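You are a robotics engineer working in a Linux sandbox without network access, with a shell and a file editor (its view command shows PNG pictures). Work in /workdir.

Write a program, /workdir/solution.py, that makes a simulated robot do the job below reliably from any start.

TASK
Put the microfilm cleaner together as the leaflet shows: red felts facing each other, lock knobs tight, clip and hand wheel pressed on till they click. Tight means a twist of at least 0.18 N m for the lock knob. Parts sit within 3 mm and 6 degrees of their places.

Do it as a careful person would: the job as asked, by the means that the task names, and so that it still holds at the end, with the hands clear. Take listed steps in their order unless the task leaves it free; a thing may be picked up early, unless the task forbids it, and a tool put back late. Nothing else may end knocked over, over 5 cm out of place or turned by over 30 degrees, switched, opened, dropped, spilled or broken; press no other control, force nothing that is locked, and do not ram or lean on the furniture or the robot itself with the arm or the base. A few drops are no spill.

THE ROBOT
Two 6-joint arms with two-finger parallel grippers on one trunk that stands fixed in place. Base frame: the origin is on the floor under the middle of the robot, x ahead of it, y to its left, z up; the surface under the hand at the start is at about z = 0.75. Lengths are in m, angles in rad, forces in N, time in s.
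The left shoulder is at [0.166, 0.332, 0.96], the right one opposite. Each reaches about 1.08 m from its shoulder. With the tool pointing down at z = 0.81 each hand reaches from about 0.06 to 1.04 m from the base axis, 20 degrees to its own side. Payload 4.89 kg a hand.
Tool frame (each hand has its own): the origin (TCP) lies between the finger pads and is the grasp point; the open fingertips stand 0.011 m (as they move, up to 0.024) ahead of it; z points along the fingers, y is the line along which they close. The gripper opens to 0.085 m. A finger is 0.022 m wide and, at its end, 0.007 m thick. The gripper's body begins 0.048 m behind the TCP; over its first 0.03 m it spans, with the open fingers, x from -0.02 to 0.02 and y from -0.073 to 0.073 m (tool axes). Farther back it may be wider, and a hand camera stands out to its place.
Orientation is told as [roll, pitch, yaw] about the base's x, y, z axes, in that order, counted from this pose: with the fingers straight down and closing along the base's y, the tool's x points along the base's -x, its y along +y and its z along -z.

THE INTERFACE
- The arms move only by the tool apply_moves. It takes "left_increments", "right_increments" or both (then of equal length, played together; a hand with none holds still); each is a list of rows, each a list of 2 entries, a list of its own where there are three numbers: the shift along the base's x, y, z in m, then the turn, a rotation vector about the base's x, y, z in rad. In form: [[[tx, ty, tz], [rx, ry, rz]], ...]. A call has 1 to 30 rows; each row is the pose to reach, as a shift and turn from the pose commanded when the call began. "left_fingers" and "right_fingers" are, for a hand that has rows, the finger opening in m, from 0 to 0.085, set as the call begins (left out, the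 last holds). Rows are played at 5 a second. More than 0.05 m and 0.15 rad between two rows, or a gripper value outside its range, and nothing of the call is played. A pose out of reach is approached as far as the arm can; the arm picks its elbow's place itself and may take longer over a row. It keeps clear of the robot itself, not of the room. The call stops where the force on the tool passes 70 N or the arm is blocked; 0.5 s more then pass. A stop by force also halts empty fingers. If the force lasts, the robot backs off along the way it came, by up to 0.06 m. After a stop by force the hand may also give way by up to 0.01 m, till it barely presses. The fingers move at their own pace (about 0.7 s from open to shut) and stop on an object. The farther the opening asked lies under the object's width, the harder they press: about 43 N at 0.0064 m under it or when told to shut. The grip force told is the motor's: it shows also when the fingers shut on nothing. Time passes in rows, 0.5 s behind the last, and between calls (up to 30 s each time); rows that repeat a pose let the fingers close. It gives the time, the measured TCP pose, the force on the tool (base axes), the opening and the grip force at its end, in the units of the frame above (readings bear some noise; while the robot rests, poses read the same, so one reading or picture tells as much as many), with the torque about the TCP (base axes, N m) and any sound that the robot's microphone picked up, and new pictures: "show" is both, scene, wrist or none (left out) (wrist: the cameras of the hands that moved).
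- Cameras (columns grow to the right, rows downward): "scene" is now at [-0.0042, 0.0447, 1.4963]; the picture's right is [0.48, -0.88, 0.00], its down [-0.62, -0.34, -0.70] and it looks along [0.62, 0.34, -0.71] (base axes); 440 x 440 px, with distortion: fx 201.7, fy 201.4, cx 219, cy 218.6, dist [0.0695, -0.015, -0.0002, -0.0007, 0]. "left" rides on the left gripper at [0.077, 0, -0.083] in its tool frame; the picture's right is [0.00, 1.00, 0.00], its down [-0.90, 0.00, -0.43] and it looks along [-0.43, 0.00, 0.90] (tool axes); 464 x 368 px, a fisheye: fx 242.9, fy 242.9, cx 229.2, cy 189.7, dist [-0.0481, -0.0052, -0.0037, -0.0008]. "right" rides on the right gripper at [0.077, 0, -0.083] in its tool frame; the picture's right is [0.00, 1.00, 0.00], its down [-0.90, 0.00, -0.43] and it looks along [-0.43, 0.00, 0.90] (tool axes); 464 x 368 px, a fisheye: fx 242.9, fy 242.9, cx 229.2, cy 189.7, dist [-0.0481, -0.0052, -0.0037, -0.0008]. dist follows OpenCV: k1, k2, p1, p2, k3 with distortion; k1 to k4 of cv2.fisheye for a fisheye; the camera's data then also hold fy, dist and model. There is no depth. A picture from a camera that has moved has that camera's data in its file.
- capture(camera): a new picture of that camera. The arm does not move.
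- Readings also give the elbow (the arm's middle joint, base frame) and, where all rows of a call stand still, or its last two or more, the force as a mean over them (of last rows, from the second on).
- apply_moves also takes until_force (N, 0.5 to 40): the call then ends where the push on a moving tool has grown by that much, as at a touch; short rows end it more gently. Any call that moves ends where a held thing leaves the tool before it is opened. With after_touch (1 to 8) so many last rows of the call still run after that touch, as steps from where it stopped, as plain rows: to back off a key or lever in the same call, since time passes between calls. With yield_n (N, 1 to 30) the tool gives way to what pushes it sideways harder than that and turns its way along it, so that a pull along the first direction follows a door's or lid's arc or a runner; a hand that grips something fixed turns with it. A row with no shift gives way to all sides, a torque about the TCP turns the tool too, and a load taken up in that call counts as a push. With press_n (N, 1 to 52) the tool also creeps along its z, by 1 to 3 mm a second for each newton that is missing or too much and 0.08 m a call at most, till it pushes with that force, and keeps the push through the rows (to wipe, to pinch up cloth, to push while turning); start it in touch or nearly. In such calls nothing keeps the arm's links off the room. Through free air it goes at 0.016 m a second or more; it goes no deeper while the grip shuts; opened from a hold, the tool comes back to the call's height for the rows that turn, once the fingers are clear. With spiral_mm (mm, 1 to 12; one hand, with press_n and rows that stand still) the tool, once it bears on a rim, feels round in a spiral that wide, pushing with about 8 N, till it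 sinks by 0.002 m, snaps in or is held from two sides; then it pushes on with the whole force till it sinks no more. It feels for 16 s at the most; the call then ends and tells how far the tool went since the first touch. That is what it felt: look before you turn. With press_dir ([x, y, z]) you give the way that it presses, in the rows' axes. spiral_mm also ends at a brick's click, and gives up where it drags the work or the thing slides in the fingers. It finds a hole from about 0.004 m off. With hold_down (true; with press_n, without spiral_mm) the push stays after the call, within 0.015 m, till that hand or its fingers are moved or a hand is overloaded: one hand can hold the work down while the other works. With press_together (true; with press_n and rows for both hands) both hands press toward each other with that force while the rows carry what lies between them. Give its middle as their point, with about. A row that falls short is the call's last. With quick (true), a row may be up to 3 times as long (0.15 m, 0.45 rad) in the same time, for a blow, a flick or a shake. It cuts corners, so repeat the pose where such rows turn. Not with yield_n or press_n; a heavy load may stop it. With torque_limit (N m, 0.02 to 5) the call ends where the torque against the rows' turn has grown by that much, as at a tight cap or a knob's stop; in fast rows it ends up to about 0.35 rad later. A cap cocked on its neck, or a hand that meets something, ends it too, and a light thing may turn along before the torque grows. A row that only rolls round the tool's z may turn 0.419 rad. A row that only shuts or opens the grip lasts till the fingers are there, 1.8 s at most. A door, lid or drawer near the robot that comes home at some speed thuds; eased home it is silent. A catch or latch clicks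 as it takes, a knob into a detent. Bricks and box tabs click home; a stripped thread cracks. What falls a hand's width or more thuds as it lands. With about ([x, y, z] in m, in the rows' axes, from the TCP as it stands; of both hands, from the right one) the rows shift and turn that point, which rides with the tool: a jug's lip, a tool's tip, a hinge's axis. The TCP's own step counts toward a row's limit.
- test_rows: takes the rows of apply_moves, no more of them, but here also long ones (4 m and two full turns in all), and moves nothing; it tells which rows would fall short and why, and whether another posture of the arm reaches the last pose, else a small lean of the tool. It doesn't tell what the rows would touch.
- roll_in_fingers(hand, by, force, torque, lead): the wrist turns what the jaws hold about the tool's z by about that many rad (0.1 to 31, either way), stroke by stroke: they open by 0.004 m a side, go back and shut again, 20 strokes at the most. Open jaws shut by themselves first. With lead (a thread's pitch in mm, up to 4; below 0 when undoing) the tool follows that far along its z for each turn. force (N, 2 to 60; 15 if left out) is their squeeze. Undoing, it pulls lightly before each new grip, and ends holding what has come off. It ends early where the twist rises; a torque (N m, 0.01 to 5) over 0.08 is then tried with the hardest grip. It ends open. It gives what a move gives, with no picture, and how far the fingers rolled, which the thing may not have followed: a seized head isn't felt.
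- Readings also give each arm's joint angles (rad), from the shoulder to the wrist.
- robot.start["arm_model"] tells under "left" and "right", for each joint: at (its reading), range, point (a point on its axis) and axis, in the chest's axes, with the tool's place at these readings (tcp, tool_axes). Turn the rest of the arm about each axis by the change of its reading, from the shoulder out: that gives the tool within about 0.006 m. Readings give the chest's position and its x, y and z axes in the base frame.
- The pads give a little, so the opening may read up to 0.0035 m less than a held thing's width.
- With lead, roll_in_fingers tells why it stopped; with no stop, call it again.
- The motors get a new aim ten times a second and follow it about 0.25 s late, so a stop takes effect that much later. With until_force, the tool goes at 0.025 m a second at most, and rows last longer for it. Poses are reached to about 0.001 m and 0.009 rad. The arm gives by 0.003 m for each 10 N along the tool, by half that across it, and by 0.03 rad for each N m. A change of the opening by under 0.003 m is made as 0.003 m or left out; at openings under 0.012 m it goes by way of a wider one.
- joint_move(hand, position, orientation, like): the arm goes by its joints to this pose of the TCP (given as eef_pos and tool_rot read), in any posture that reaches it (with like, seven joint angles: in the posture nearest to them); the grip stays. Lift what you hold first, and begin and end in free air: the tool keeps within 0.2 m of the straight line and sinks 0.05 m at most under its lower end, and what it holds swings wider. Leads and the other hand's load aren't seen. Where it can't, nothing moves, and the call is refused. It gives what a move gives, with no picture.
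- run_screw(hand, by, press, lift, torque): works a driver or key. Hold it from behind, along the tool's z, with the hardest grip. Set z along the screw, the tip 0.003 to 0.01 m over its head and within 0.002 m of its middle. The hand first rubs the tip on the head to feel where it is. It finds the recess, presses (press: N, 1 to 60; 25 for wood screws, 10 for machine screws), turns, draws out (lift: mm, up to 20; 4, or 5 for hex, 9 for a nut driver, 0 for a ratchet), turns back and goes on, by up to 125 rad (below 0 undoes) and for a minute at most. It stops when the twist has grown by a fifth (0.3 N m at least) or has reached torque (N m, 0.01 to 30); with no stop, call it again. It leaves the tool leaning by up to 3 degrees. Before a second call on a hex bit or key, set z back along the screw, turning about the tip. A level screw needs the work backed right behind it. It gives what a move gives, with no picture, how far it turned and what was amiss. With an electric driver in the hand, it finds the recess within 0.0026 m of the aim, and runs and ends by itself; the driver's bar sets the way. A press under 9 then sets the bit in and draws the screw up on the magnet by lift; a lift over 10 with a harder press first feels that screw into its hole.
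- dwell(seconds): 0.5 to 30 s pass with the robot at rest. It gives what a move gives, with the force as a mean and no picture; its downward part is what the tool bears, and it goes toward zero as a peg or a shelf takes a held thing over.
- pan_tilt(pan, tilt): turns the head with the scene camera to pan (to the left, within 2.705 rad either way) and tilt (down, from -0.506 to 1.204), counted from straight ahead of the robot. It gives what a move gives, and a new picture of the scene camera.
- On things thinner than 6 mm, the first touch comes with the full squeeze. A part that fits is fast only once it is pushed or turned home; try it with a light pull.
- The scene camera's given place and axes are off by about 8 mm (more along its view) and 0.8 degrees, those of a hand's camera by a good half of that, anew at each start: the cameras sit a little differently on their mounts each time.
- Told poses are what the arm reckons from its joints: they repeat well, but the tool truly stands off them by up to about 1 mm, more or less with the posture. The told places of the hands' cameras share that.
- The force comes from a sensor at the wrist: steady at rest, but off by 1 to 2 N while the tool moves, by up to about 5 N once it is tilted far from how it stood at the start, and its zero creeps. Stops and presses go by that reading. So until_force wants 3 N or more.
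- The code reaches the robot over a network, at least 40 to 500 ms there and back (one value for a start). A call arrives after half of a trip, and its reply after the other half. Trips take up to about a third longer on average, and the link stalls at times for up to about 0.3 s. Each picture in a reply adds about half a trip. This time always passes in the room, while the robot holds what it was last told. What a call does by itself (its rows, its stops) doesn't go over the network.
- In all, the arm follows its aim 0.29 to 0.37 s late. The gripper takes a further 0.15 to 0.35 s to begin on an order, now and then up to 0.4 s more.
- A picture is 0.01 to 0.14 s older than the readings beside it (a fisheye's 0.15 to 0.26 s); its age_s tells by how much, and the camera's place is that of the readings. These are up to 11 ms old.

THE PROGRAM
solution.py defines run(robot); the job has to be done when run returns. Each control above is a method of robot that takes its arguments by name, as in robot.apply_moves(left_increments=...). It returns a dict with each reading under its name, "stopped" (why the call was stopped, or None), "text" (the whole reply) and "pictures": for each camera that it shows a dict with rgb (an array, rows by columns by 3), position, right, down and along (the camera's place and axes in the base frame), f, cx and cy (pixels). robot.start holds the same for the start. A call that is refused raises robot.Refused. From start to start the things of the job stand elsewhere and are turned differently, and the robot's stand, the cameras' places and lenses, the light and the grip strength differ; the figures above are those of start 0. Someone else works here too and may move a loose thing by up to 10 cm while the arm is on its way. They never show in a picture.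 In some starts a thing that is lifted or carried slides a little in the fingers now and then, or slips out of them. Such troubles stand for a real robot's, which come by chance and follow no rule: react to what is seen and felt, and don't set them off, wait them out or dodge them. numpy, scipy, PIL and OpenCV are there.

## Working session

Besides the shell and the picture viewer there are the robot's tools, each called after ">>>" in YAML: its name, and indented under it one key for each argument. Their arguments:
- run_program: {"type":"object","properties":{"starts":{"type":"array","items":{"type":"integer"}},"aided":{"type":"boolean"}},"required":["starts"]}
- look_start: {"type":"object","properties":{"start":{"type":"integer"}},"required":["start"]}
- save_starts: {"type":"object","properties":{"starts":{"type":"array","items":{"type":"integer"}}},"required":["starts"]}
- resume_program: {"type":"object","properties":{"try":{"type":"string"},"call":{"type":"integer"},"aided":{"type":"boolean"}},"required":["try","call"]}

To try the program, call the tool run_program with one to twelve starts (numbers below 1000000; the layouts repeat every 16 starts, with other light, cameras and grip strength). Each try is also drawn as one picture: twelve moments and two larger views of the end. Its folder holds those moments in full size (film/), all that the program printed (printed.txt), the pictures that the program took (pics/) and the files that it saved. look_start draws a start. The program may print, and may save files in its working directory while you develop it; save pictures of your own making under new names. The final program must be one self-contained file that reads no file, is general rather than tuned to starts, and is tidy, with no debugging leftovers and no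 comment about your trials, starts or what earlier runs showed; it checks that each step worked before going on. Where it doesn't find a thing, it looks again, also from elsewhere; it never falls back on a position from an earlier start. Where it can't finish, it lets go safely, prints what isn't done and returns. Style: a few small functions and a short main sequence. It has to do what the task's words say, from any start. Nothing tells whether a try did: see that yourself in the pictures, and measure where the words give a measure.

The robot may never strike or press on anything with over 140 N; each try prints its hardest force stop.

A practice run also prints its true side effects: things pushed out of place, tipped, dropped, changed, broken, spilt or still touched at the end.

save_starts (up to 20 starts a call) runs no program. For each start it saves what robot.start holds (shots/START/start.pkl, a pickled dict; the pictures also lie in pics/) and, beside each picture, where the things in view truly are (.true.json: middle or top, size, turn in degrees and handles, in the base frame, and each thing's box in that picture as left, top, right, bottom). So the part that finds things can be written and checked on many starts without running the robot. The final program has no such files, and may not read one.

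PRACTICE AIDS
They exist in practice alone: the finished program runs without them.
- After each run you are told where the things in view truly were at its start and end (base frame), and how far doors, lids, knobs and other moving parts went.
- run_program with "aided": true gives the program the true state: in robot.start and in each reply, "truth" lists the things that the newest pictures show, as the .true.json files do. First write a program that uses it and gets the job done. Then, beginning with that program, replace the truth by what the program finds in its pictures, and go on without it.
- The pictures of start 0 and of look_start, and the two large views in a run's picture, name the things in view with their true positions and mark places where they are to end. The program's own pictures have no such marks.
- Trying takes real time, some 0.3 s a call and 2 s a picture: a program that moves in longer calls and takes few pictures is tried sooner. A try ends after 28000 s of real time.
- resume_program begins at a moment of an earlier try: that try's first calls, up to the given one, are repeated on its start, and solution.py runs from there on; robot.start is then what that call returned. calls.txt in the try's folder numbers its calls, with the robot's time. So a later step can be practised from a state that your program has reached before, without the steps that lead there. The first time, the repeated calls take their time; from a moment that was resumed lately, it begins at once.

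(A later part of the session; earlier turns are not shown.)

```bash
cd /workdir; cat src/f_find.py src/g_look.py
```

```text
# ---------------------------------------------------------------- finding parts

# each material in shade and in light, and how far its tint may stray from that line
COLOURS = {
    'table': ((52, 37, 31), (112, 90, 80), 0.035), 'deck': ((70, 92, 86), (150, 172, 164), 0.04),
    'grey': ((66, 63, 57), (245, 244, 239), 0.057), 'dark': ((26, 24, 24), (24, 9, 5), 0.12),
    'yellow': ((123, 92, 16), (245, 237, 155), 0.08), 'brass': ((105, 89, 57), (240, 230, 185), 0.055),
    'orange': ((150, 80, 30), (252, 195, 129), 0.09), 'red': ((90, 12, 10), (201, 140, 138), 0.09),
    'blue': ((8, 32, 80), (135, 182, 237), 0.14),
}
LARGEST_FIRST = ['film platter', 'hand wheel', 'empty core', 'pad clip', 'dust roller', 'lock knob', 'film roll',
                 'felt pad block', 'guide roller']


def tint(rgb):
    return np.log(np.float32(rgb) + 8) @ np.float32([[1, 0, 0.067], [-1, 1, 0.067], [0, -1, 0.067]])


@lru_cache(8)
def colour_votes(view):
    """For each material and pixel, from -1 (it is another) to 1 (it is this one)."""
    tints, costs = tint(blur(view.balanced, 0.7)), []
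    for shade, light, width in COLOURS.values():
        offset, line = tints - tint(shade), tint(light) - tint(shade)
        offset -= (offset @ line / (line @ line)).clip(0, 1)[..., None] * line
        costs.append(1.25 * np.log1p((offset ** 2).sum(-1) / width ** 2) + np.log(width))
    best, second = np.sort(costs, 0)[:2]
    floors = np.array([-0.1 if name == 'dark' else -1 for name in COLOURS])[:, None, None]
    return (np.where(costs == best, second, best) - costs).clip(floors, 1).astype(np.float32) * view.clear


def evidence(bench, view, deck=DECK, known=()):
    """The view's colour votes, wiped off the table, on these solids of the deck and on known parts."""
    mask, width = np.zeros_like(view.clear), (inverse(bench.deck) @ bench.divider)[0, 3] / MM + 400
    view.paint(mask, bench.divider, [box(width, 1360, -31, -30, x=-width / 2)], 1)
    view.paint(mask, bench.leaflet, [box(297, 420, -1, 0, x=148.5)])
    view.paint(mask, bench.leaflet @ inverse(LEAFLET_SLOPE), [box(220, 420, -1, 0, x=110)])
    view.paint(mask, bench.deck, deck)
    for part in [*bench.fitted, *known]:
        view.paint(mask, part.T, part.kind.solids)
    return colour_votes(view) * cv2.erode(mask, np.ones((5, 5)))


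@lru_cache(None)
def surface(name):
    """Points spread over a part's outside: their places, normals, areas and materials.

    What lies off its middle, and so tells which way it faces, counts threefold.
    """
    kind, rows = KINDS[name], []
    for s in kind.solids:
        (a, b, c), colour = s.half * (1.7 if s.centre[0] > 5 * MM else 1), list(COLOURS).index(s.colour)
        counts = np.clip(s.half / (2.5 * MM), [4, 4, 1], [10, 10, 5]).round()
        xs, ys, zs = ((np.arange(n) + 0.5) / n * 2 - 1 for n in counts)
        rows += [(s.centre + s.half * [x, y, end], [0, 0, end], 4 * a * b / len(xs) / len(ys), colour)
                 for x, y, end in product(xs, ys, (-1, 1)) if not s.round or np.hypot(x, y) < 0.97]
        rows += [(p, normal, (PI * a / 4 if s.round else abs(normal @ [b, a, 0])) * c / len(zs), colour)
                 for z in zs for p, normal in zip(*rim(s, s.centre[2] + z * s.half[2], 16))]
    points, normals, areas, colours = (np.array(column) for column in zip(*rows))
    outside = (distance(kind.solids, points + normals * 0.3 * MM) > 0) & (distance(kind.holes, points) > 0.1 * MM)
    return points[outside], normals[outside], areas[outside], colours[outside]


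def colour_score(name, poses, views, votes):
    """For each pose, the area of the part that shows in its own colours less the area that does not."""
    points, normals, areas, colours = surface(name)
    axes = poses[:, :3, :3].transpose(0, 2, 1)
    points, normals, score = points @ axes + poses[:, None, :3, 3], normals @ axes, 0
    for view, vote in zip(views, votes):
        facing = (normals * unit(view.place - points)).sum(-1).clip(0) * areas
        pixels = view.project(points).round().astype(int).clip(0, np.array(vote.shape[:0:-1]) - 1)
        score = score + (facing * vote[colours, pixels[..., 1], pixels[..., 0]]).sum(1) / len(views)
    return score


def colour_share(part, views):
    """From -1 to 1, how much of what the views show of the part has its colours."""
    votes = [colour_votes(view) for view in views]
    seen = [np.broadcast_to(view.clear, vote.shape) for view, vote in zip(views, votes)]
    own, whole = (colour_score(part.name, part.T[None], views, images)[0] for images in (votes, seen))
    return own / (whole + 1e-9)


def hot_spots(bench, part, views, votes, heights):
    """The places where most of the part's colours show in all the views, the clearest first."""
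    spots = apply(bench.deck, grid(np.arange(-0.4, 0.4, 0.006), np.arange(-0.68, 0.68, 0.006), heights - DECK_HEIGHT))
    spots = spots[unit(views[0].place - spots)[:, 2] > 0.65]
    colours, size = np.unique(surface(part.name)[3]), min(part.radius, 0.025)
    heat = np.mean([sample(blur(vote[colours].max(0).clip(0), 120 * size / (view.place[2] - TABLE_Z)),
                           view.project(spots)) for view, vote in zip(views, votes)], 0)
    for _ in range(5):
        if heat.max() > 0.15:
            spot = spots[heat.argmax()]
            heat[np.linalg.norm((spots - spot)[:, :2], axis=1) < part.radius + 0.02] = 0
            yield spot


def attitudes(kind, tumbled):
    """Ways in which a part may stand, or with tumbled also lie."""
    spins = np.arange(0, 2 * PI / kind.symmetry, PI / 4) if kind.symmetry else [0]
    tips = np.arange(1, 4 if kind.reversible else 7) * PI / 6 if tumbled else []
    return np.array([pose(yaw=spin + turn) for spin in spins for turn in (0, PI / 8)]
                    + [pose(yaw=turn, pitch=tip) @ pose(yaw=spin)
                       for tip, spin, turn in product(tips, spins, np.arange(0, 2 * PI, PI / 6))])


def place_by_colour(part, spot, views, votes, tumbled):
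    """The pose near the spot in which the part's colours fit best, and its score."""
    chance, to_foot = np.random.default_rng(0), pose(z=-part.height / 2)
    steps = np.linspace(-1, 1, 3 if tumbled else 5) * max(0.6 * part.radius, 0.012)
    poses = (pose(*(spot + grid(steps, steps)).T)[:, None] @ attitudes(part.kind, tumbled)).reshape(-1, 4, 4)
    spread = np.array([6 * MM, 6 * MM, 6 * MM * tumbled, 0.3, 0.25 * tumbled, 0.25 * tumbled])
    for scale in np.geomspace(1, 0.15, 10 if tumbled else 4):
        scores = colour_score(part.name, poses @ to_foot, views, votes)
        order = np.argsort(-scores)[:40 if tumbled else 8]
        best, nudges = poses[order], chance.normal(size=(12 * len(order), 6)) * spread * scale
        poses = np.vstack([best, pose(*nudges[:, :3].T) @ best.repeat(12, 0) @ pose(0, 0, 0, *nudges[:, 3:].T)])
    return best[0] @ to_foot, scores.max()


def place_by_edges(part, T, view):
    """The pose level with T and near it at which the part's edges lie on the picture's."""
    slope = np.hypot(*np.gradient(blur(np.sqrt(view.rgb + 10), 1), axis=(0, 1))).max(2)
    points = edge_points(view, part.kind, T)[0]
    return best_match(view, slope * view.clear, points, np.ones(len(points)), [T], min(part.radius, 0.03), 2 * MM)[1]


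def in_sight(part, view):
    return view.blocked(apply(part.T, part.hull)).mean() < 0.25


def sightings(bench, name, views, votes, tumbled=False):
    """The parts of this name that the views show; the votes that a clear one accounts for are wiped."""
    model, whole = Part(name, np.eye(4)), surface(name)[2].sum()
    heights = np.arange(0.012, 0.08, 0.014) if tumbled else np.array([model.height / 2])
    for spot in hot_spots(bench, model, views, votes, heights):
        T, area = place_by_colour(model, spot, views, votes, tumbled)
        if area < whole * (0.012 if name == 'film roll' else 0.06):
            continue
        starts = [S @ pose(yaw=turn) for S in (T, place_by_edges(model, T, views[0]))
                  for turn in ((0, 0.5, 1) if name == 'film platter' else (0,))]
        T, match = max((fit(Part(name, T), views, FREE if tumbled else ON_TABLE) for T in starts), key=lambda f: f[1])
        part = Part(name, T, match ** 4 * max(area, 0.1 * whole) / np.linalg.norm(views[0].place - T[:3, 3]) ** 3)
        part.views = list(views)
        for view, vote in zip(views, votes) if match > 0.62 else ():
            mask = np.ones_like(view.clear)
            view.paint(mask, T, part.kind.solids)
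            vote *= cv2.erode(mask, np.ones((3, 3)))
        if match > 0.5 and any(in_sight(part, view) for view in views):
            yield part


def gone(part, view):
    return in_sight(part, view) and colour_share(part, [view]) < 0 and fit(part, [view], ON_TABLE)[1] < 0.4


def observe(bench, view):
    """Brings the list of loose parts up to date with the view; returns those that it shows afresh."""
    votes = [evidence(bench, view)]
    bench.loose = [part for part in bench.loose if not gone(part, view)]
    for name in LARGEST_FIRST:
        for part in sightings(bench, name, [view], votes):
            rivals = [other for other in bench.loose if other.overlaps(part)]
            if all(other.score < part.score for other in rivals):
                bench.loose = [other for other in bench.loose if other not in rivals] + [part]
    return [part for part in bench.loose if view in part.views]


def unhidden(bench, part, view):
    """The view without the pixels at which fitted parts stand before this part."""
    view = copy(view)
    view.clear = view.clear.copy()
    for other in bench.fitted:
        if np.linalg.norm(view.place - other.middle()) < np.linalg.norm(view.place - part.middle()) - 0.005:
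            view.paint(view.clear, other.T, other.kind.solids)
    return view


def find_in_place(bench, step, views):
    """The step's part if the views show it on its pin or in its slot, however it is turned there."""
    seat, best, top = bench.deck @ step.seat, None, 0.9
    views = [unhidden(bench, Part(step.name, seat), view) for view in views if in_sight(Part(step.name, seat), view)]
    heights, spread = ({0, step.rest}, ON_PIN) if len(views) > 1 else ({0}, ON_TABLE)
    yaws = np.arange(0, 2 * PI, PI / 12) if step.name == 'hand wheel' else [0]
    for z, yaw in product(heights, yaws) if views else ():
        T, match = fit(Part(step.name, seat @ pose(z=z, yaw=yaw)), views, spread)
        part = Part(step.name, T)
        share = colour_share(part, views)
        if match > 0.45 and match + share > top and apart(T, seat) < step.rest + 0.004:
            best, top, part.views, part.step = part, match + share, views, step
    return best


def settle(part, last):
    """Tidies the measured pose of a part that may have fallen; its top lies as before, or away from where it was."""
    T, lead = part.T, last.T[:2, 2] + (part.middle() - last.middle())[:2]
    if part.kind.reversible and (T[2, 2] if abs(T[2, 2]) > 0.5 else T[:2, 2] @ lead) < 0:
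        T = part.flipped(T)
    if tilt_of(T) < 0.1:
        T = pose(*T[:3, 3], yaw_of(T))
    elif not part.kind.symmetry:
        T = T @ pose(yaw=np.arctan2(T[2, 1], T[2, 0]))
    for level in (TABLE_Z, TABLE_Z + DECK_HEIGHT):
        if apart(T, part.resting(T, level)) < 2.5 * MM:
            T = part.resting(T, level)
    part.T = T


def still_there(part, views):
    """Whether several views show the part as it was last seen, or a knob there on its head; refines its pose."""
    starts = [part.T] + [part.flipped(part.T)] * (part.name == 'lock knob')
    T, match = max((fit(Part(part.name, T), views, ON_TABLE) for T in starts), key=lambda f: f[1])
    if match < 0.55 or match + colour_share(Part(part.name, T), views) < 0.9:
        return False
    part.T, part.views = T, list(views)
    return True


def observe_closely(bench, step, views):
    """The parts for the step that several views of a spot show, however they lie."""
    placed, last = find_in_place(bench, step, views), bench.trail.get(step.words)
    near = [part for part in bench.loose if part is not last and sum(in_sight(part, view) for view in views) > 1]
    sure, fresh = [] if placed else [part for part in near if still_there(part, views)], [placed] if placed else []
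    votes = [evidence(bench, view, DECK[1:], sure) for view in views]
    for part in [] if placed else sorted(sightings(bench, step.name, views, votes, True), key=lambda part: -part.score):
        if all(np.linalg.norm(part.middle() - other.middle()) > 0.018 for other in sure + fresh):
            settle(part, last or part)
            fresh.append(part)
    kept = [part for part in bench.loose if part in sure or part is not last and not any(map(part.overlaps, fresh))]
    bench.loose = kept + fresh
    return [part for part in sure + fresh if part.name == step.name]


# ---------------------------------------------------------------- looking round

def camera_at(x, y, z, yaw=0.0, lean=0.0):
    return pose(x, y, z, yaw, -lean) @ pose(*-CAMERA)


def measure_deck(bench, deck):
    """Measures from all round where the deck stands and how the camera truly sits on the hand; tells if it could."""
    hand, views = bench.hand, []
    for place in [(-0.06, 0, 0.34), (-0.05, 0.11, 0.2), (-0.02, 0.17, 0.21, -1.5, 0.4), (-0.02, -0.02, 0.2, -1.5),
                  (-0.19, 0, 0.19, 0, 0.4), (-0.05, -0.11, 0.2), (-0.02, -0.17, 0.21, 1.5, 0.4), (-0.02, 0.02, 0.2, 1.5)]:
        hand.follow([deck @ camera_at(*place)], OPEN)
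        views.append(hand.look().remount(np.zeros(6)))
        if len(views) == 1:
            deck = path_match(views[0], [deck @ pose(yaw=turn) for turn in np.radians(range(-4, 5))])
    hand.follow([deck @ camera_at(-0.1, 0, 0.33)])
    mount, deck, share = calibrate(views, deck)
    if share > 0.25:
        for part in bench.fitted:
            part.T = deck @ inverse(bench.deck) @ part.T
        hand.mount, bench.deck, bench.leaflet = mount, deck, find_leaflet(views[0], deck)
    return share > 0.25


def find_deck(bench):
    hand = bench.hand
    for lookout in [hand.aim] + [camera_at(0.45, y, 1.2) for y in (0.4, 0.1, 0.7)]:
        hand.follow([lookout])
        score, deck = spot_deck(hand.look())
        if score > 0.2:
            hand.follow([deck @ camera_at(-0.06, 0, 0.34)])
            score, deck = spot_deck(hand.look())
        if score > 0.6 and measure_deck(bench, deck):
            bench.divider = bench.deck @ pose(1.0)
            return
    raise Trouble('the deck was not found')


def survey(bench):
    """Looks over the whole table."""
    views = []
    for x, y, lean in [(-0.02, -0.38, 0.2), (-0.18, -0.38, 0), (-0.2, 0, 0), (-0.18, 0.38, 0), (-0.02, 0.38, 0.2)]:
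        bench.travel(bench.deck @ camera_at(x, y, 0.33, 0, lean), OPEN)
        views.append(bench.hand.look())
    bench.divider = find_divider([views[0], views[-1]], bench.deck)
    for view in views:
        observe(bench, view)
    return views


def viewpoints(bench, spot):
    """Three free poses from which the hand looks at the spot: from straight above if it can, then wide apart."""
    heading, poses = bench.hand.heading(pose(*spot)), []
    for lean, turn in product((0, 0.2, 0.4, 0.6, 0.8), (0, 0.6, -0.6, 1.3, -1.3)):
        heights = (pose(*spot[:2], TABLE_Z, heading + turn, -lean) @ pose(x=0.02, z=z) for z in (0.135, 0.19, 0.26))
        poses += list(islice((T for T in heights if bench.room([T], OPEN) > BERTH + 5 * MM), 1))
    rays, nearness = np.array([unit(apply(T, CAMERA) - spot) for T in poses]), np.zeros(len(poses))
    for _ in poses[:3]:
        i = np.argmin(nearness.clip(np.cos(0.6)))
        nearness = np.maximum(nearness, rays @ rays[i])
        yield poses[i]


def inspect(bench, step, spot):
    """The step's part next to the spot: at a glance if it stands there untouched, else from three sides."""
    def off(part):
        return np.linalg.norm((part.middle() - spot)[:2])

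    views = []
    for part in bench.loose:
        if part.name == step.name and off(part) < 0.03:
            part.score = 0      # any fresh sighting replaces it
    for T in viewpoints(bench, spot):
        bench.travel(T, OPEN)
        views.append(bench.hand.look())
        found = [part for part in observe(bench, views[-1]) if part.name == step.name and off(part) < 0.03]
        if found and step.words not in bench.trail:
            return min(found, key=off)
    found = observe_closely(bench, step, views) if views else []
    return min((part for part in found if off(part) < 0.15), key=off, default=None)


def likely_spots(bench, step):
    """Where to look for a step's part: where it was left, where it was seen, wherever its colours show."""
    def known():
        parts = [part for part in bench.loose if part.name == step.name]
        return [part.middle() for part in sorted(parts, key=lambda part: apart(part.T, bench.deck @ step.seat))]

    if step.words in bench.trail:
        yield bench.trail[step.words].middle()
    yield from known()
    views = survey(bench)
    yield from known()
    needed = Counter(later.name for later in bench.steps_left() if later.name != step.name)
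    seen = Counter(part.name for part in bench.loose)
    others = [part for part in bench.loose if seen[part.name] <= needed[part.name]]
    for view in views:
        votes = [evidence(bench, view, DECK[1:], others)]
        yield from hot_spots(bench, Part(step.name, np.eye(4)), [view], votes, np.array([0.02]))


def locate(bench, step):
    """A freshly seen part for the step; after a mishap it may lie in any way."""
    visited = []
    for spot in likely_spots(bench, step):
        if all(np.linalg.norm((spot - other)[:2]) > 0.03 for other in visited):
            visited.append(spot)
            part = inspect(bench, step, spot)
            if part:
                part.step, bench.trail[step.words] = step, part
                return part
    raise Trouble('the part was not found')
```

```bash
cd /workdir; cat src/h_take.py
```

```text
# ---------------------------------------------------------------- taking and setting down

GAP = 0.018                 # by which the jaws are wider than a part as they come down round it
FIRM_HOLD = 140 * MM ** 2   # of a part between the pads


def jaw_width(part, grasp):
    body = part.kind.solids[0]
    return round(2 * body.half[0] if body.round else np.ptp(part.hull @ unit(grasp[:3, 1] * [1, 1, 0])), 4)


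def held_area(part, grasp):
    """How much of the part's side lies between the pads."""
    body, along = part.kind.solids[0], unit(np.cross(grasp[:3, 1], [0, 0, 1]))
    width, steps = 0.004 if body.round else abs(along @ body.half), np.linspace(-0.9, 0.9, 10)
    points = body.centre + grid(steps, steps)[:, :2] @ [width * along, [0, 0, body.half[2]]]
    x, _, z = apply(inverse(grasp), points).T
    between = (np.abs(x) < 0.01) & (z > 2 * MM - tip_depth(jaw_width(part, grasp))) & (z < 0.012)
    return between.mean() * 4 * width * body.half[2]


def grasps(part, upright):
    """Poses of the hand, in the part's frame, that hold it, each with what it costs in sureness."""
    body, tumbled = part.kind.solids[0], tilt_of(part.T) > 0.5
    yaws = np.arange(0, 2 * PI, PI / 6 if body.round else PI if upright or body.half[0] > 0.03 else PI / 2)
    leans = [0] if upright else np.arange(-12, 12) * PI / 12 if tumbled else np.arange(-4, 5) * 0.15
    cants = [0] if upright or tumbled or body.round else np.arange(-2, 3) * 0.15
    heights = [part.kind.grip_z - PAD] + [body.centre[2]] * int(tumbled)
    for yaw, lean, cant, z, back in product(yaws, leans, cants, heights, [0] if upright else np.arange(5) * 2.5 * MM):
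        grasp = pose(body.centre[0] * abs(np.cos(yaw)), 0, z, yaw, -lean, cant) @ pose(z=PAD + back)
        if tilt_of(part.T @ grasp) < 1.1:
            balls, hold = hand_balls(jaw_width(part, grasp) + GAP), held_area(part, grasp) / FIRM_HOLD
            if hold > 0.3 and (distance(part.kind.solids, apply(grasp, balls[:, :3])) - balls[:, 3]).min() > 0:
                thin_way = not body.round and abs(np.sin(yaw)) > 0.5
                yield grasp, 0.03 * max(0, 1 - hold) + 0.3 * back + 0.01 * abs(cant) + 0.006 * thin_way


def plan(bench, part, places, upright):
    """The grasp and the place that leave the hand most room; None where none is free."""
    def merit(T, openings):
        room = min(bench.room([T], openings[0], part), bench.room([T, raised(T, 0.02), raised(T, 0.06)], openings[1], part))
        return min(room, 0.012) - 0.0005 * abs(bench.hand.roll(T)) - 0.005 * tilt_of(T) ** 2 if room > 0 else -np.inf

    options, best = [], (-np.inf, None)
    for grasp, cost in grasps(part, upright):
        width = jaw_width(part, grasp)
        options.append((merit(part.T @ grasp, (width, width + GAP)) - cost, grasp, width))
    for taking, grasp, width in sorted(options, key=lambda option: -option[0]):
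        for place in places if taking + 0.012 > best[0] else ():
            if tilt_of(place @ grasp) < 1.1:
                best = max(best, (taking + merit(place @ grasp, (width, width + 0.004)), (grasp, place)), key=lambda b: b[0])
    return best[1]


def measure(part, view):
    """Refines the part's pose with a nearer view, if it is still there."""
    T, match = fit(part, [view], ON_TABLE)
    if match < 0.4 or apart(T, part.T) > 0.005:
        raise Trouble('the part is no longer where it was seen')
    part.views.append(view)
    stands = tilt_of(part.T) < 0.01 and part.T[2, 3] < TABLE_Z + 0.003
    part.T = fit(part, part.views, ON_TABLE if stands else FREE)[0]


def squared(part, grasp):
    """The grasp once the jaws have drawn the part into their middle and square to their pads."""
    across, pad = unit(grasp[:3, 1] * [1, 1, 0]), apply(grasp, [0, 0, -PAD])
    if not part.kind.solids[0].round:
        across = across.round()
    T = pose(*pad - across * (across @ pad))
    T[:3, :3] = Rotation.from_rotvec(np.cross(grasp[:3, 1], across)).as_matrix() @ grasp[:3, :3]
    return T @ pose(z=PAD)


def grip(bench, part, grasp):
    """Shuts the fingers on the part."""
    hand, part.width = bench.hand, jaw_width(part, grasp)
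    hover = bench.above(part.T @ grasp, part.width + GAP)
    bench.travel(hover, part.width + GAP)
    measure(part, hand.look())
    hand.follow([raised(part.T @ grasp, hover[2, 3] - (part.T @ grasp)[2, 3])])
    if hand.feel(part.T @ grasp) and apart(hand.aim, part.T @ grasp) > 0.003:
        raise Trouble('the fingers met something on their way down')
    measure(part, hand.look())
    part.grasp = squared(part, inverse(part.T) @ hand.measured())
    if abs(hand.grip(0) - part.width) > 0.0055:
        raise Trouble('the jaws did not shut on the part')


def check_hold(bench):
    if bench.hand.opening() < bench.load.width - 0.007:
        raise Trouble('the part slipped out of the fingers')


def lift(bench, part):
    hand, bench.load = bench.hand, part
    hand.fast = False
    stopped = hand.feel(bench.above(hand.aim, part.width), force=15)
    check_hold(bench)
    if stopped:
        raise Trouble('the part does not come free')


def check_load(bench):
    """Looks whether the carried part has slid down in the fingers, and allows for a small slide."""
    check_hold(bench)
    part, view = bench.load, bench.hand.look()
    part.T = view.hand @ inverse(part.grasp)
    fits = [fit(Part(part.name, raised(part.T, -slide * MM)), [view], IN_HAND, view.hand, (2.5, 2.5, 1.5, 1.5))
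            for slide in (0, 2.5, 5, 7.5)]
    T, match = max(fits, key=lambda f: f[1])
    slide = part.T[2, 3] - T[2, 3] if match > fits[0][1] + 0.12 else 0
    if match < (0.6 if slide > 2 * MM else 0.42) or slide > (1.5 if part.name == 'felt pad block' else 8) * MM:
        raise Trouble('the part has shifted in the fingers')
    part.grasp = raised(part.grasp, slide)


def let_go(bench, part):
    hand, bench.load = bench.hand, None
    opening = part.width + (0.012 if bench.room([hand.aim], part.width + 0.012, part) > 2 * MM else 0.004)
    hand.grip(opening)
    hand.follow([bench.above(hand.aim, opening)])


def free_spots(bench, part):
    """Places on the table with room all round, the nearest first."""
    spots = apply(bench.deck, grid(np.arange(-0.25, 0.11, 0.03), np.arange(-0.45, 0.46, 0.03), [-DECK_HEIGHT]))
    room = bench.gaps(np.c_[spots + [0, 0, 0.02], np.full(len(spots), part.radius)], part)
    spans = np.linalg.norm((spots - bench.hand.base)[:, :2], axis=1)
    spots = spots[(room > 0.05) & (spans > 0.4) & (spans < 0.78)]
    return sorted(spots, key=lambda spot: np.linalg.norm(spot - part.T[:3, 3]))


def set_down(bench, place):
    hand, part = bench.hand, bench.load
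    hand.feel(raised(place @ part.grasp, -0.006), force=4)
    part.T = place
    let_go(bench, part)


def ferry_plan(bench, part, seat):
    """How to stand the part up on a free spot; failing that, to lay it on its side, or to move it as it lies."""
    hand, spots = bench.hand, free_spots(bench, part)[:24:8]
    lying = pose(yaw=PI - np.arctan2(*part.T[1::-1, 2])) @ pose(*-part.T[:3, 3]) @ part.T
    on_side = [pose(pitch=-PI / 2), pose(yaw=PI, pitch=PI / 2)] if tilt_of(part.T) > 2 else []
    for attitudes in [pose(yaw=hand.roll(seat))], on_side, [lying] if tilt_of(part.T) > 1 else []:
        places = [part.resting(pose(*spot, hand.heading(pose(*spot)) + turn) @ attitude)
                  for spot, turn, attitude in product(spots, (0, -0.9, 0.9, -1.8, 1.8), attitudes)]
        choice = plan(bench, part, places, upright=False) if places else None
        if choice:
            return choice
    return None


def ferry(bench, wanted):
    """Moves a part that the upright hand cannot take to where it can, or else a neighbour that hems it in."""
    neighbours = [part for part in bench.loose if apart(part.T, wanted.T) < 0.07 + part.radius]
    for part in sorted(neighbours, key=lambda part: apart(part.T, wanted.T)):
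        choice = ferry_plan(bench, part, bench.deck @ wanted.step.seat)
        if choice:
            grip(bench, part, choice[0])
            lift(bench, part)
            bench.travel(bench.above(choice[1] @ part.grasp, part.width))
            check_hold(bench)
            return set_down(bench, choice[1])
    raise Trouble('the part cannot be reached')


def put_by(bench):
    """Sets the carried part down on a free spot, the way up that it is."""
    part = bench.load
    for spot, turn in product(free_spots(bench, part), (0, 1, -1, 2, -2)):
        place = part.resting(pose(*spot, turn) @ pose(*-part.T[:3, 3]) @ part.T)
        T = raised(place @ part.grasp, 0.01)
        if abs(bench.hand.roll(T)) < 1.5 and bench.room([T], part.width + GAP) > BERTH:
            bench.travel(bench.above(T, part.width))
            return set_down(bench, place)


def free_hand(bench):
    """After a mishap: puts down what the fingers still hold and lifts the hand clear."""
    hand, part = bench.hand, bench.load
    if part:
        part.T = hand.measured() @ inverse(part.grasp)
        if hand.grip(0) < part.width - 0.007:
            part.T = part.resting(part.T)
        elif not hand.feel(bench.above(hand.aim, part.width), force=15):
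            put_by(bench)
        bench.load = None
    if hand.reply['left_grip_force'] > 3:
        hand.grip(hand.opening() + 0.008)
    hand.feel(raised(hand.aim, max(0.0, TABLE_Z + 0.13 - hand.aim[2, 3])), force=15)
```

```bash
cd /workdir; cat src/i_steps.py src/j_main.py
```

```text
# ---------------------------------------------------------------- fitting

def seats(bench, step):
    """The poses in which a part may take its place."""
    n = KINDS[step.name].symmetry or 12
    return [bench.deck @ step.seat @ pose(yaw=2 * PI * k / n) for k in range(n)]


def on_pin(bench, part):
    """Whether the part stands in its place, however it is turned there and whether or not it is fast."""
    off = inverse(bench.deck @ part.step.seat) @ part.T
    return np.hypot(*off[:2, 3]) < 2.7 * MM and abs(off[2, 3]) < part.step.rest + 2.5 * MM and tilt_of(off) < 0.08


def at_seat(bench, part):
    n = part.kind.symmetry
    turn = wrap(n * yaw_of(inverse(bench.deck @ part.step.seat) @ part.T)) / n if n in (1, 2) else 0
    return on_pin(bench, part) and abs(turn) < 0.07


def lower(bench, seat, step):
    """Lowers the carried part on to its pin or into its slot; tells whether it went all the way."""
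    hand, part = bench.hand, bench.load
    goal, felt = seat @ part.grasp, part.name == 'felt pad block'

    def home():
        check_hold(bench)
        return hand.measured()[2, 3] - goal[2, 3] - step.rest < min(0.006, max(0.0035, (step.entry - step.rest) / 2))

    if felt:    # down past the other felt at a distance, then up to its face
        off = seat @ pose(-0.004, 0, step.entry + 0.005) @ part.grasp
        hand.follow([raised(off, hand.aim[2, 3] - off[2, 3])])
        if hand.feel(off, force=4):
            return False
    hand.follow([raised(goal, hand.aim[2, 3] - goal[2, 3])])
    hand.feel(raised(goal, -0.004))
    if not home() and not felt:
        hand.play([hand.aim] * 3, press_n=8, spiral_mm=3)
        hand.feel(raised(hand.aim, goal[2, 3] - 0.004 - hand.aim[2, 3]))
    return home()


def insert(bench, seat, step):
    """Carries the part over and sets it in; where it catches, tries again a little turned or shifted."""
    hand, part = bench.hand, bench.load
    nudges = {'film platter': [pose(yaw=turn) for turn in (0, 0.1, -0.1)],
              'felt pad block': [pose(x * MM) for x in (0, 1, 2)]}.get(part.name, [pose()] * 2)
    for nudge in nudges:
        bench.travel(bench.above(raised(seat @ part.grasp, step.entry), part.width))
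        check_load(bench)
        if lower(bench, seat @ nudge, step):
            part.T, bench.load = seat, None
            return
        lift(bench, part)
    raise Trouble('the part does not go in')


def twist(hand, axis):
    """Turns the knob on in small steps with the hardest grip; tells whether it came tight."""
    slack = hand.reply['left_ft_torque'][2]
    hand.grip(0)
    for _ in range(6):
        hand.play([turned(hand.aim, axis, -0.05)] * 2)
        if hand.reply['left_ft_torque'][2] - slack > TIGHT:
            return True
    return False


def tighten(bench, part):
    """Runs the gripped knob down its stud in long strokes with a light grip, then twists it tight."""
    hand, axis, light = bench.hand, bench.deck @ part.step.seat, part.width - 3 * MM
    lowest = axis[2, 3] + part.kind.grip_z
    hand.move(raised(hand.aim, -MM), light)
    for _ in range(14):
        angle = hand.roll(hand.aim) + ROLL_LIMIT - 0.1
        end = raised(turned(hand.aim, axis, -angle), -angle / (2 * PI) * THREAD_PITCH)
        stopped = hand.move(end, turn=0.4, torque_limit=0.15)
        hand.grip(part.width + 0.009)
        z = np.clip(hand.measured()[2, 3], lowest, lowest + part.step.rest - MM)
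        hand.move(pose(*axis[:2, 3], z, hand.heading(hand.aim) + (ROLL_LIMIT - 0.1) * (not stopped)), turn=0.4)
        if stopped and twist(hand, axis):
            hand.fast = True
            return
        hand.grip(light)
    raise Trouble('the knob does not come tight')


def press_home(bench, part):
    """Presses on the part with the shut fingertips, harder step by step, till it clicks."""
    hand = bench.hand
    x, z = (-0.003, 0.019) if part.name == 'hand wheel' else (0, 0.012)
    touch = min((part.T @ pose(x, 0, z + tip_depth(0), yaw) for yaw in (0, PI)), key=lambda T: abs(hand.roll(T)))
    bench.travel(raised(touch, 0.04), 0)
    hand.feel(raised(touch, -0.003), force=5)
    while not hand.fast and hand.reply['left_force'][2] < 52 and hand.aim[2, 3] > touch[2, 3] - 0.025:
        hand.move(raised(hand.aim, -0.003), step=0.0015)
    hand.follow([raised(touch, 0.04)])
    if not hand.fast:
        raise Trouble('the part does not click')


def bring_home(bench, part, grasp, seat):
    """Grips the part and sets it in, or turns it right where it is already in; screws a knob down."""
    hand, step = bench.hand, part.step
    already_in = step.rest and on_pin(bench, part)
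    grip(bench, part, grasp)
    if part.name == 'lock knob':
        seat = seat @ pose(yaw=ROLL_LIMIT - 0.2 - hand.roll(seat @ grasp))
    if not already_in:
        lift(bench, part)
        insert(bench, seat, step)
    elif part.name == 'hand wheel':
        hand.move(turned(hand.aim, seat, 1.15 * wrap(yaw_of(seat) - yaw_of(part.T))), torque_limit=0.5)
    part.T = seat
    if part.name == 'lock knob':
        tighten(bench, part)
    let_go(bench, part)


def accept(bench, part):
    bench.loose = [other for other in bench.loose if other is not part]
    bench.fitted.append(part)
    bench.hand.fast = False


def doubt_felts(bench, view=None):
    """Takes up again the steps of those fitted felts that the view, if there is one, does not show."""
    for felt in [part for part in bench.fitted if part.name == 'felt pad block']:
        if view is None or not find_in_place(bench, felt.step, [view]):
            bench.fitted.remove(felt)
            bench.loose.append(felt)


def check_seat(bench, part):
    """Looks whether the part sits in its place, and after a felt whether the other still does."""
    bench.travel(raised(bench.hand.aim, 0.02), 0.06)
    view = bench.hand.look()
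    seen = find_in_place(bench, part.step, [view])
    if not seen or not at_seat(bench, seen):
        raise Trouble('the part does not seem to sit in its place')
    accept(bench, part)
    if part.name == 'felt pad block':
        doubt_felts(bench, view)


def do_step(bench, step):
    """Takes a step on from where it stands: fits its part, or first brings it to where the hand can take it."""
    part = locate(bench, step)
    placed = at_seat(bench, part)
    if placed and (bench.hand.fast or not step.rest):
        return accept(bench, part)
    if not placed or part.name == 'lock knob':
        choice = plan(bench, part, seats(bench, step), upright=True) if tilt_of(part.T) < 0.5 else None
        if choice is None:
            return ferry(bench, part)
        bring_home(bench, part, *choice)
    if step.rest and not bench.hand.fast:
        press_home(bench, part)
    return check_seat(bench, part)


# ---------------------------------------------------------------- main sequence

def park_right_arm(robot):
    shift = np.array([0.3, -0.5, 1.05]) - robot.start['right_eef_pos']
    n = int(np.linalg.norm(shift) / 0.04) + 1
    robot.apply_moves(right_increments=[[(shift * k / n).tolist(), [0, 0, 0]] for k in range(1, n + 1)])


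def assemble(bench):
    """Works through the leaflet's steps, taking a step up again after a mishap."""
    tries, mishap = Counter(), False
    while bench.steps_left():
        step = bench.steps_left()[0]
        tries[step.words] += 1
        if tries[step.words] > MOST_TRIES:
            raise Trouble(f'the {step.words} could not be fitted')
        try:
            if mishap:
                free_hand(bench)
                mishap = False
            if tries[step.words] % 5 == 0:      # the deck may have been pushed
                bench.travel(bench.deck @ camera_at(-0.1, 0, 0.33), OPEN)
                measure_deck(bench, bench.deck)
            do_step(bench, step)
        except (Trouble, bench.hand.robot.Refused) as trouble:
            print(f'{step.words}: {trouble}')
            mishap = True
            if step.name == 'felt pad block' and np.hypot(*(bench.hand.aim - bench.deck @ step.seat)[:2, 3]) < 0.08:
                doubt_felts(bench)


def withdraw(bench):
    """Empties the hand and takes it up, clear of the cleaner."""
    with suppress(Trouble, bench.hand.robot.Refused):
        if bench.deck is not None:
            free_hand(bench)
            bench.travel(bench.deck @ camera_at(-0.1, 0, 0.25), OPEN)


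def run(robot):
    bench = Bench(Hand(robot))
    try:
        park_right_arm(robot)
        find_deck(bench)
        survey(bench)
        assemble(bench)
        print('The cleaner is put together.')
    except (Trouble, robot.Refused) as trouble:
        print(f'Stopped: {trouble}. Not done:', ', '.join(step.words for step in bench.steps_left()))
    withdraw(bench)
```

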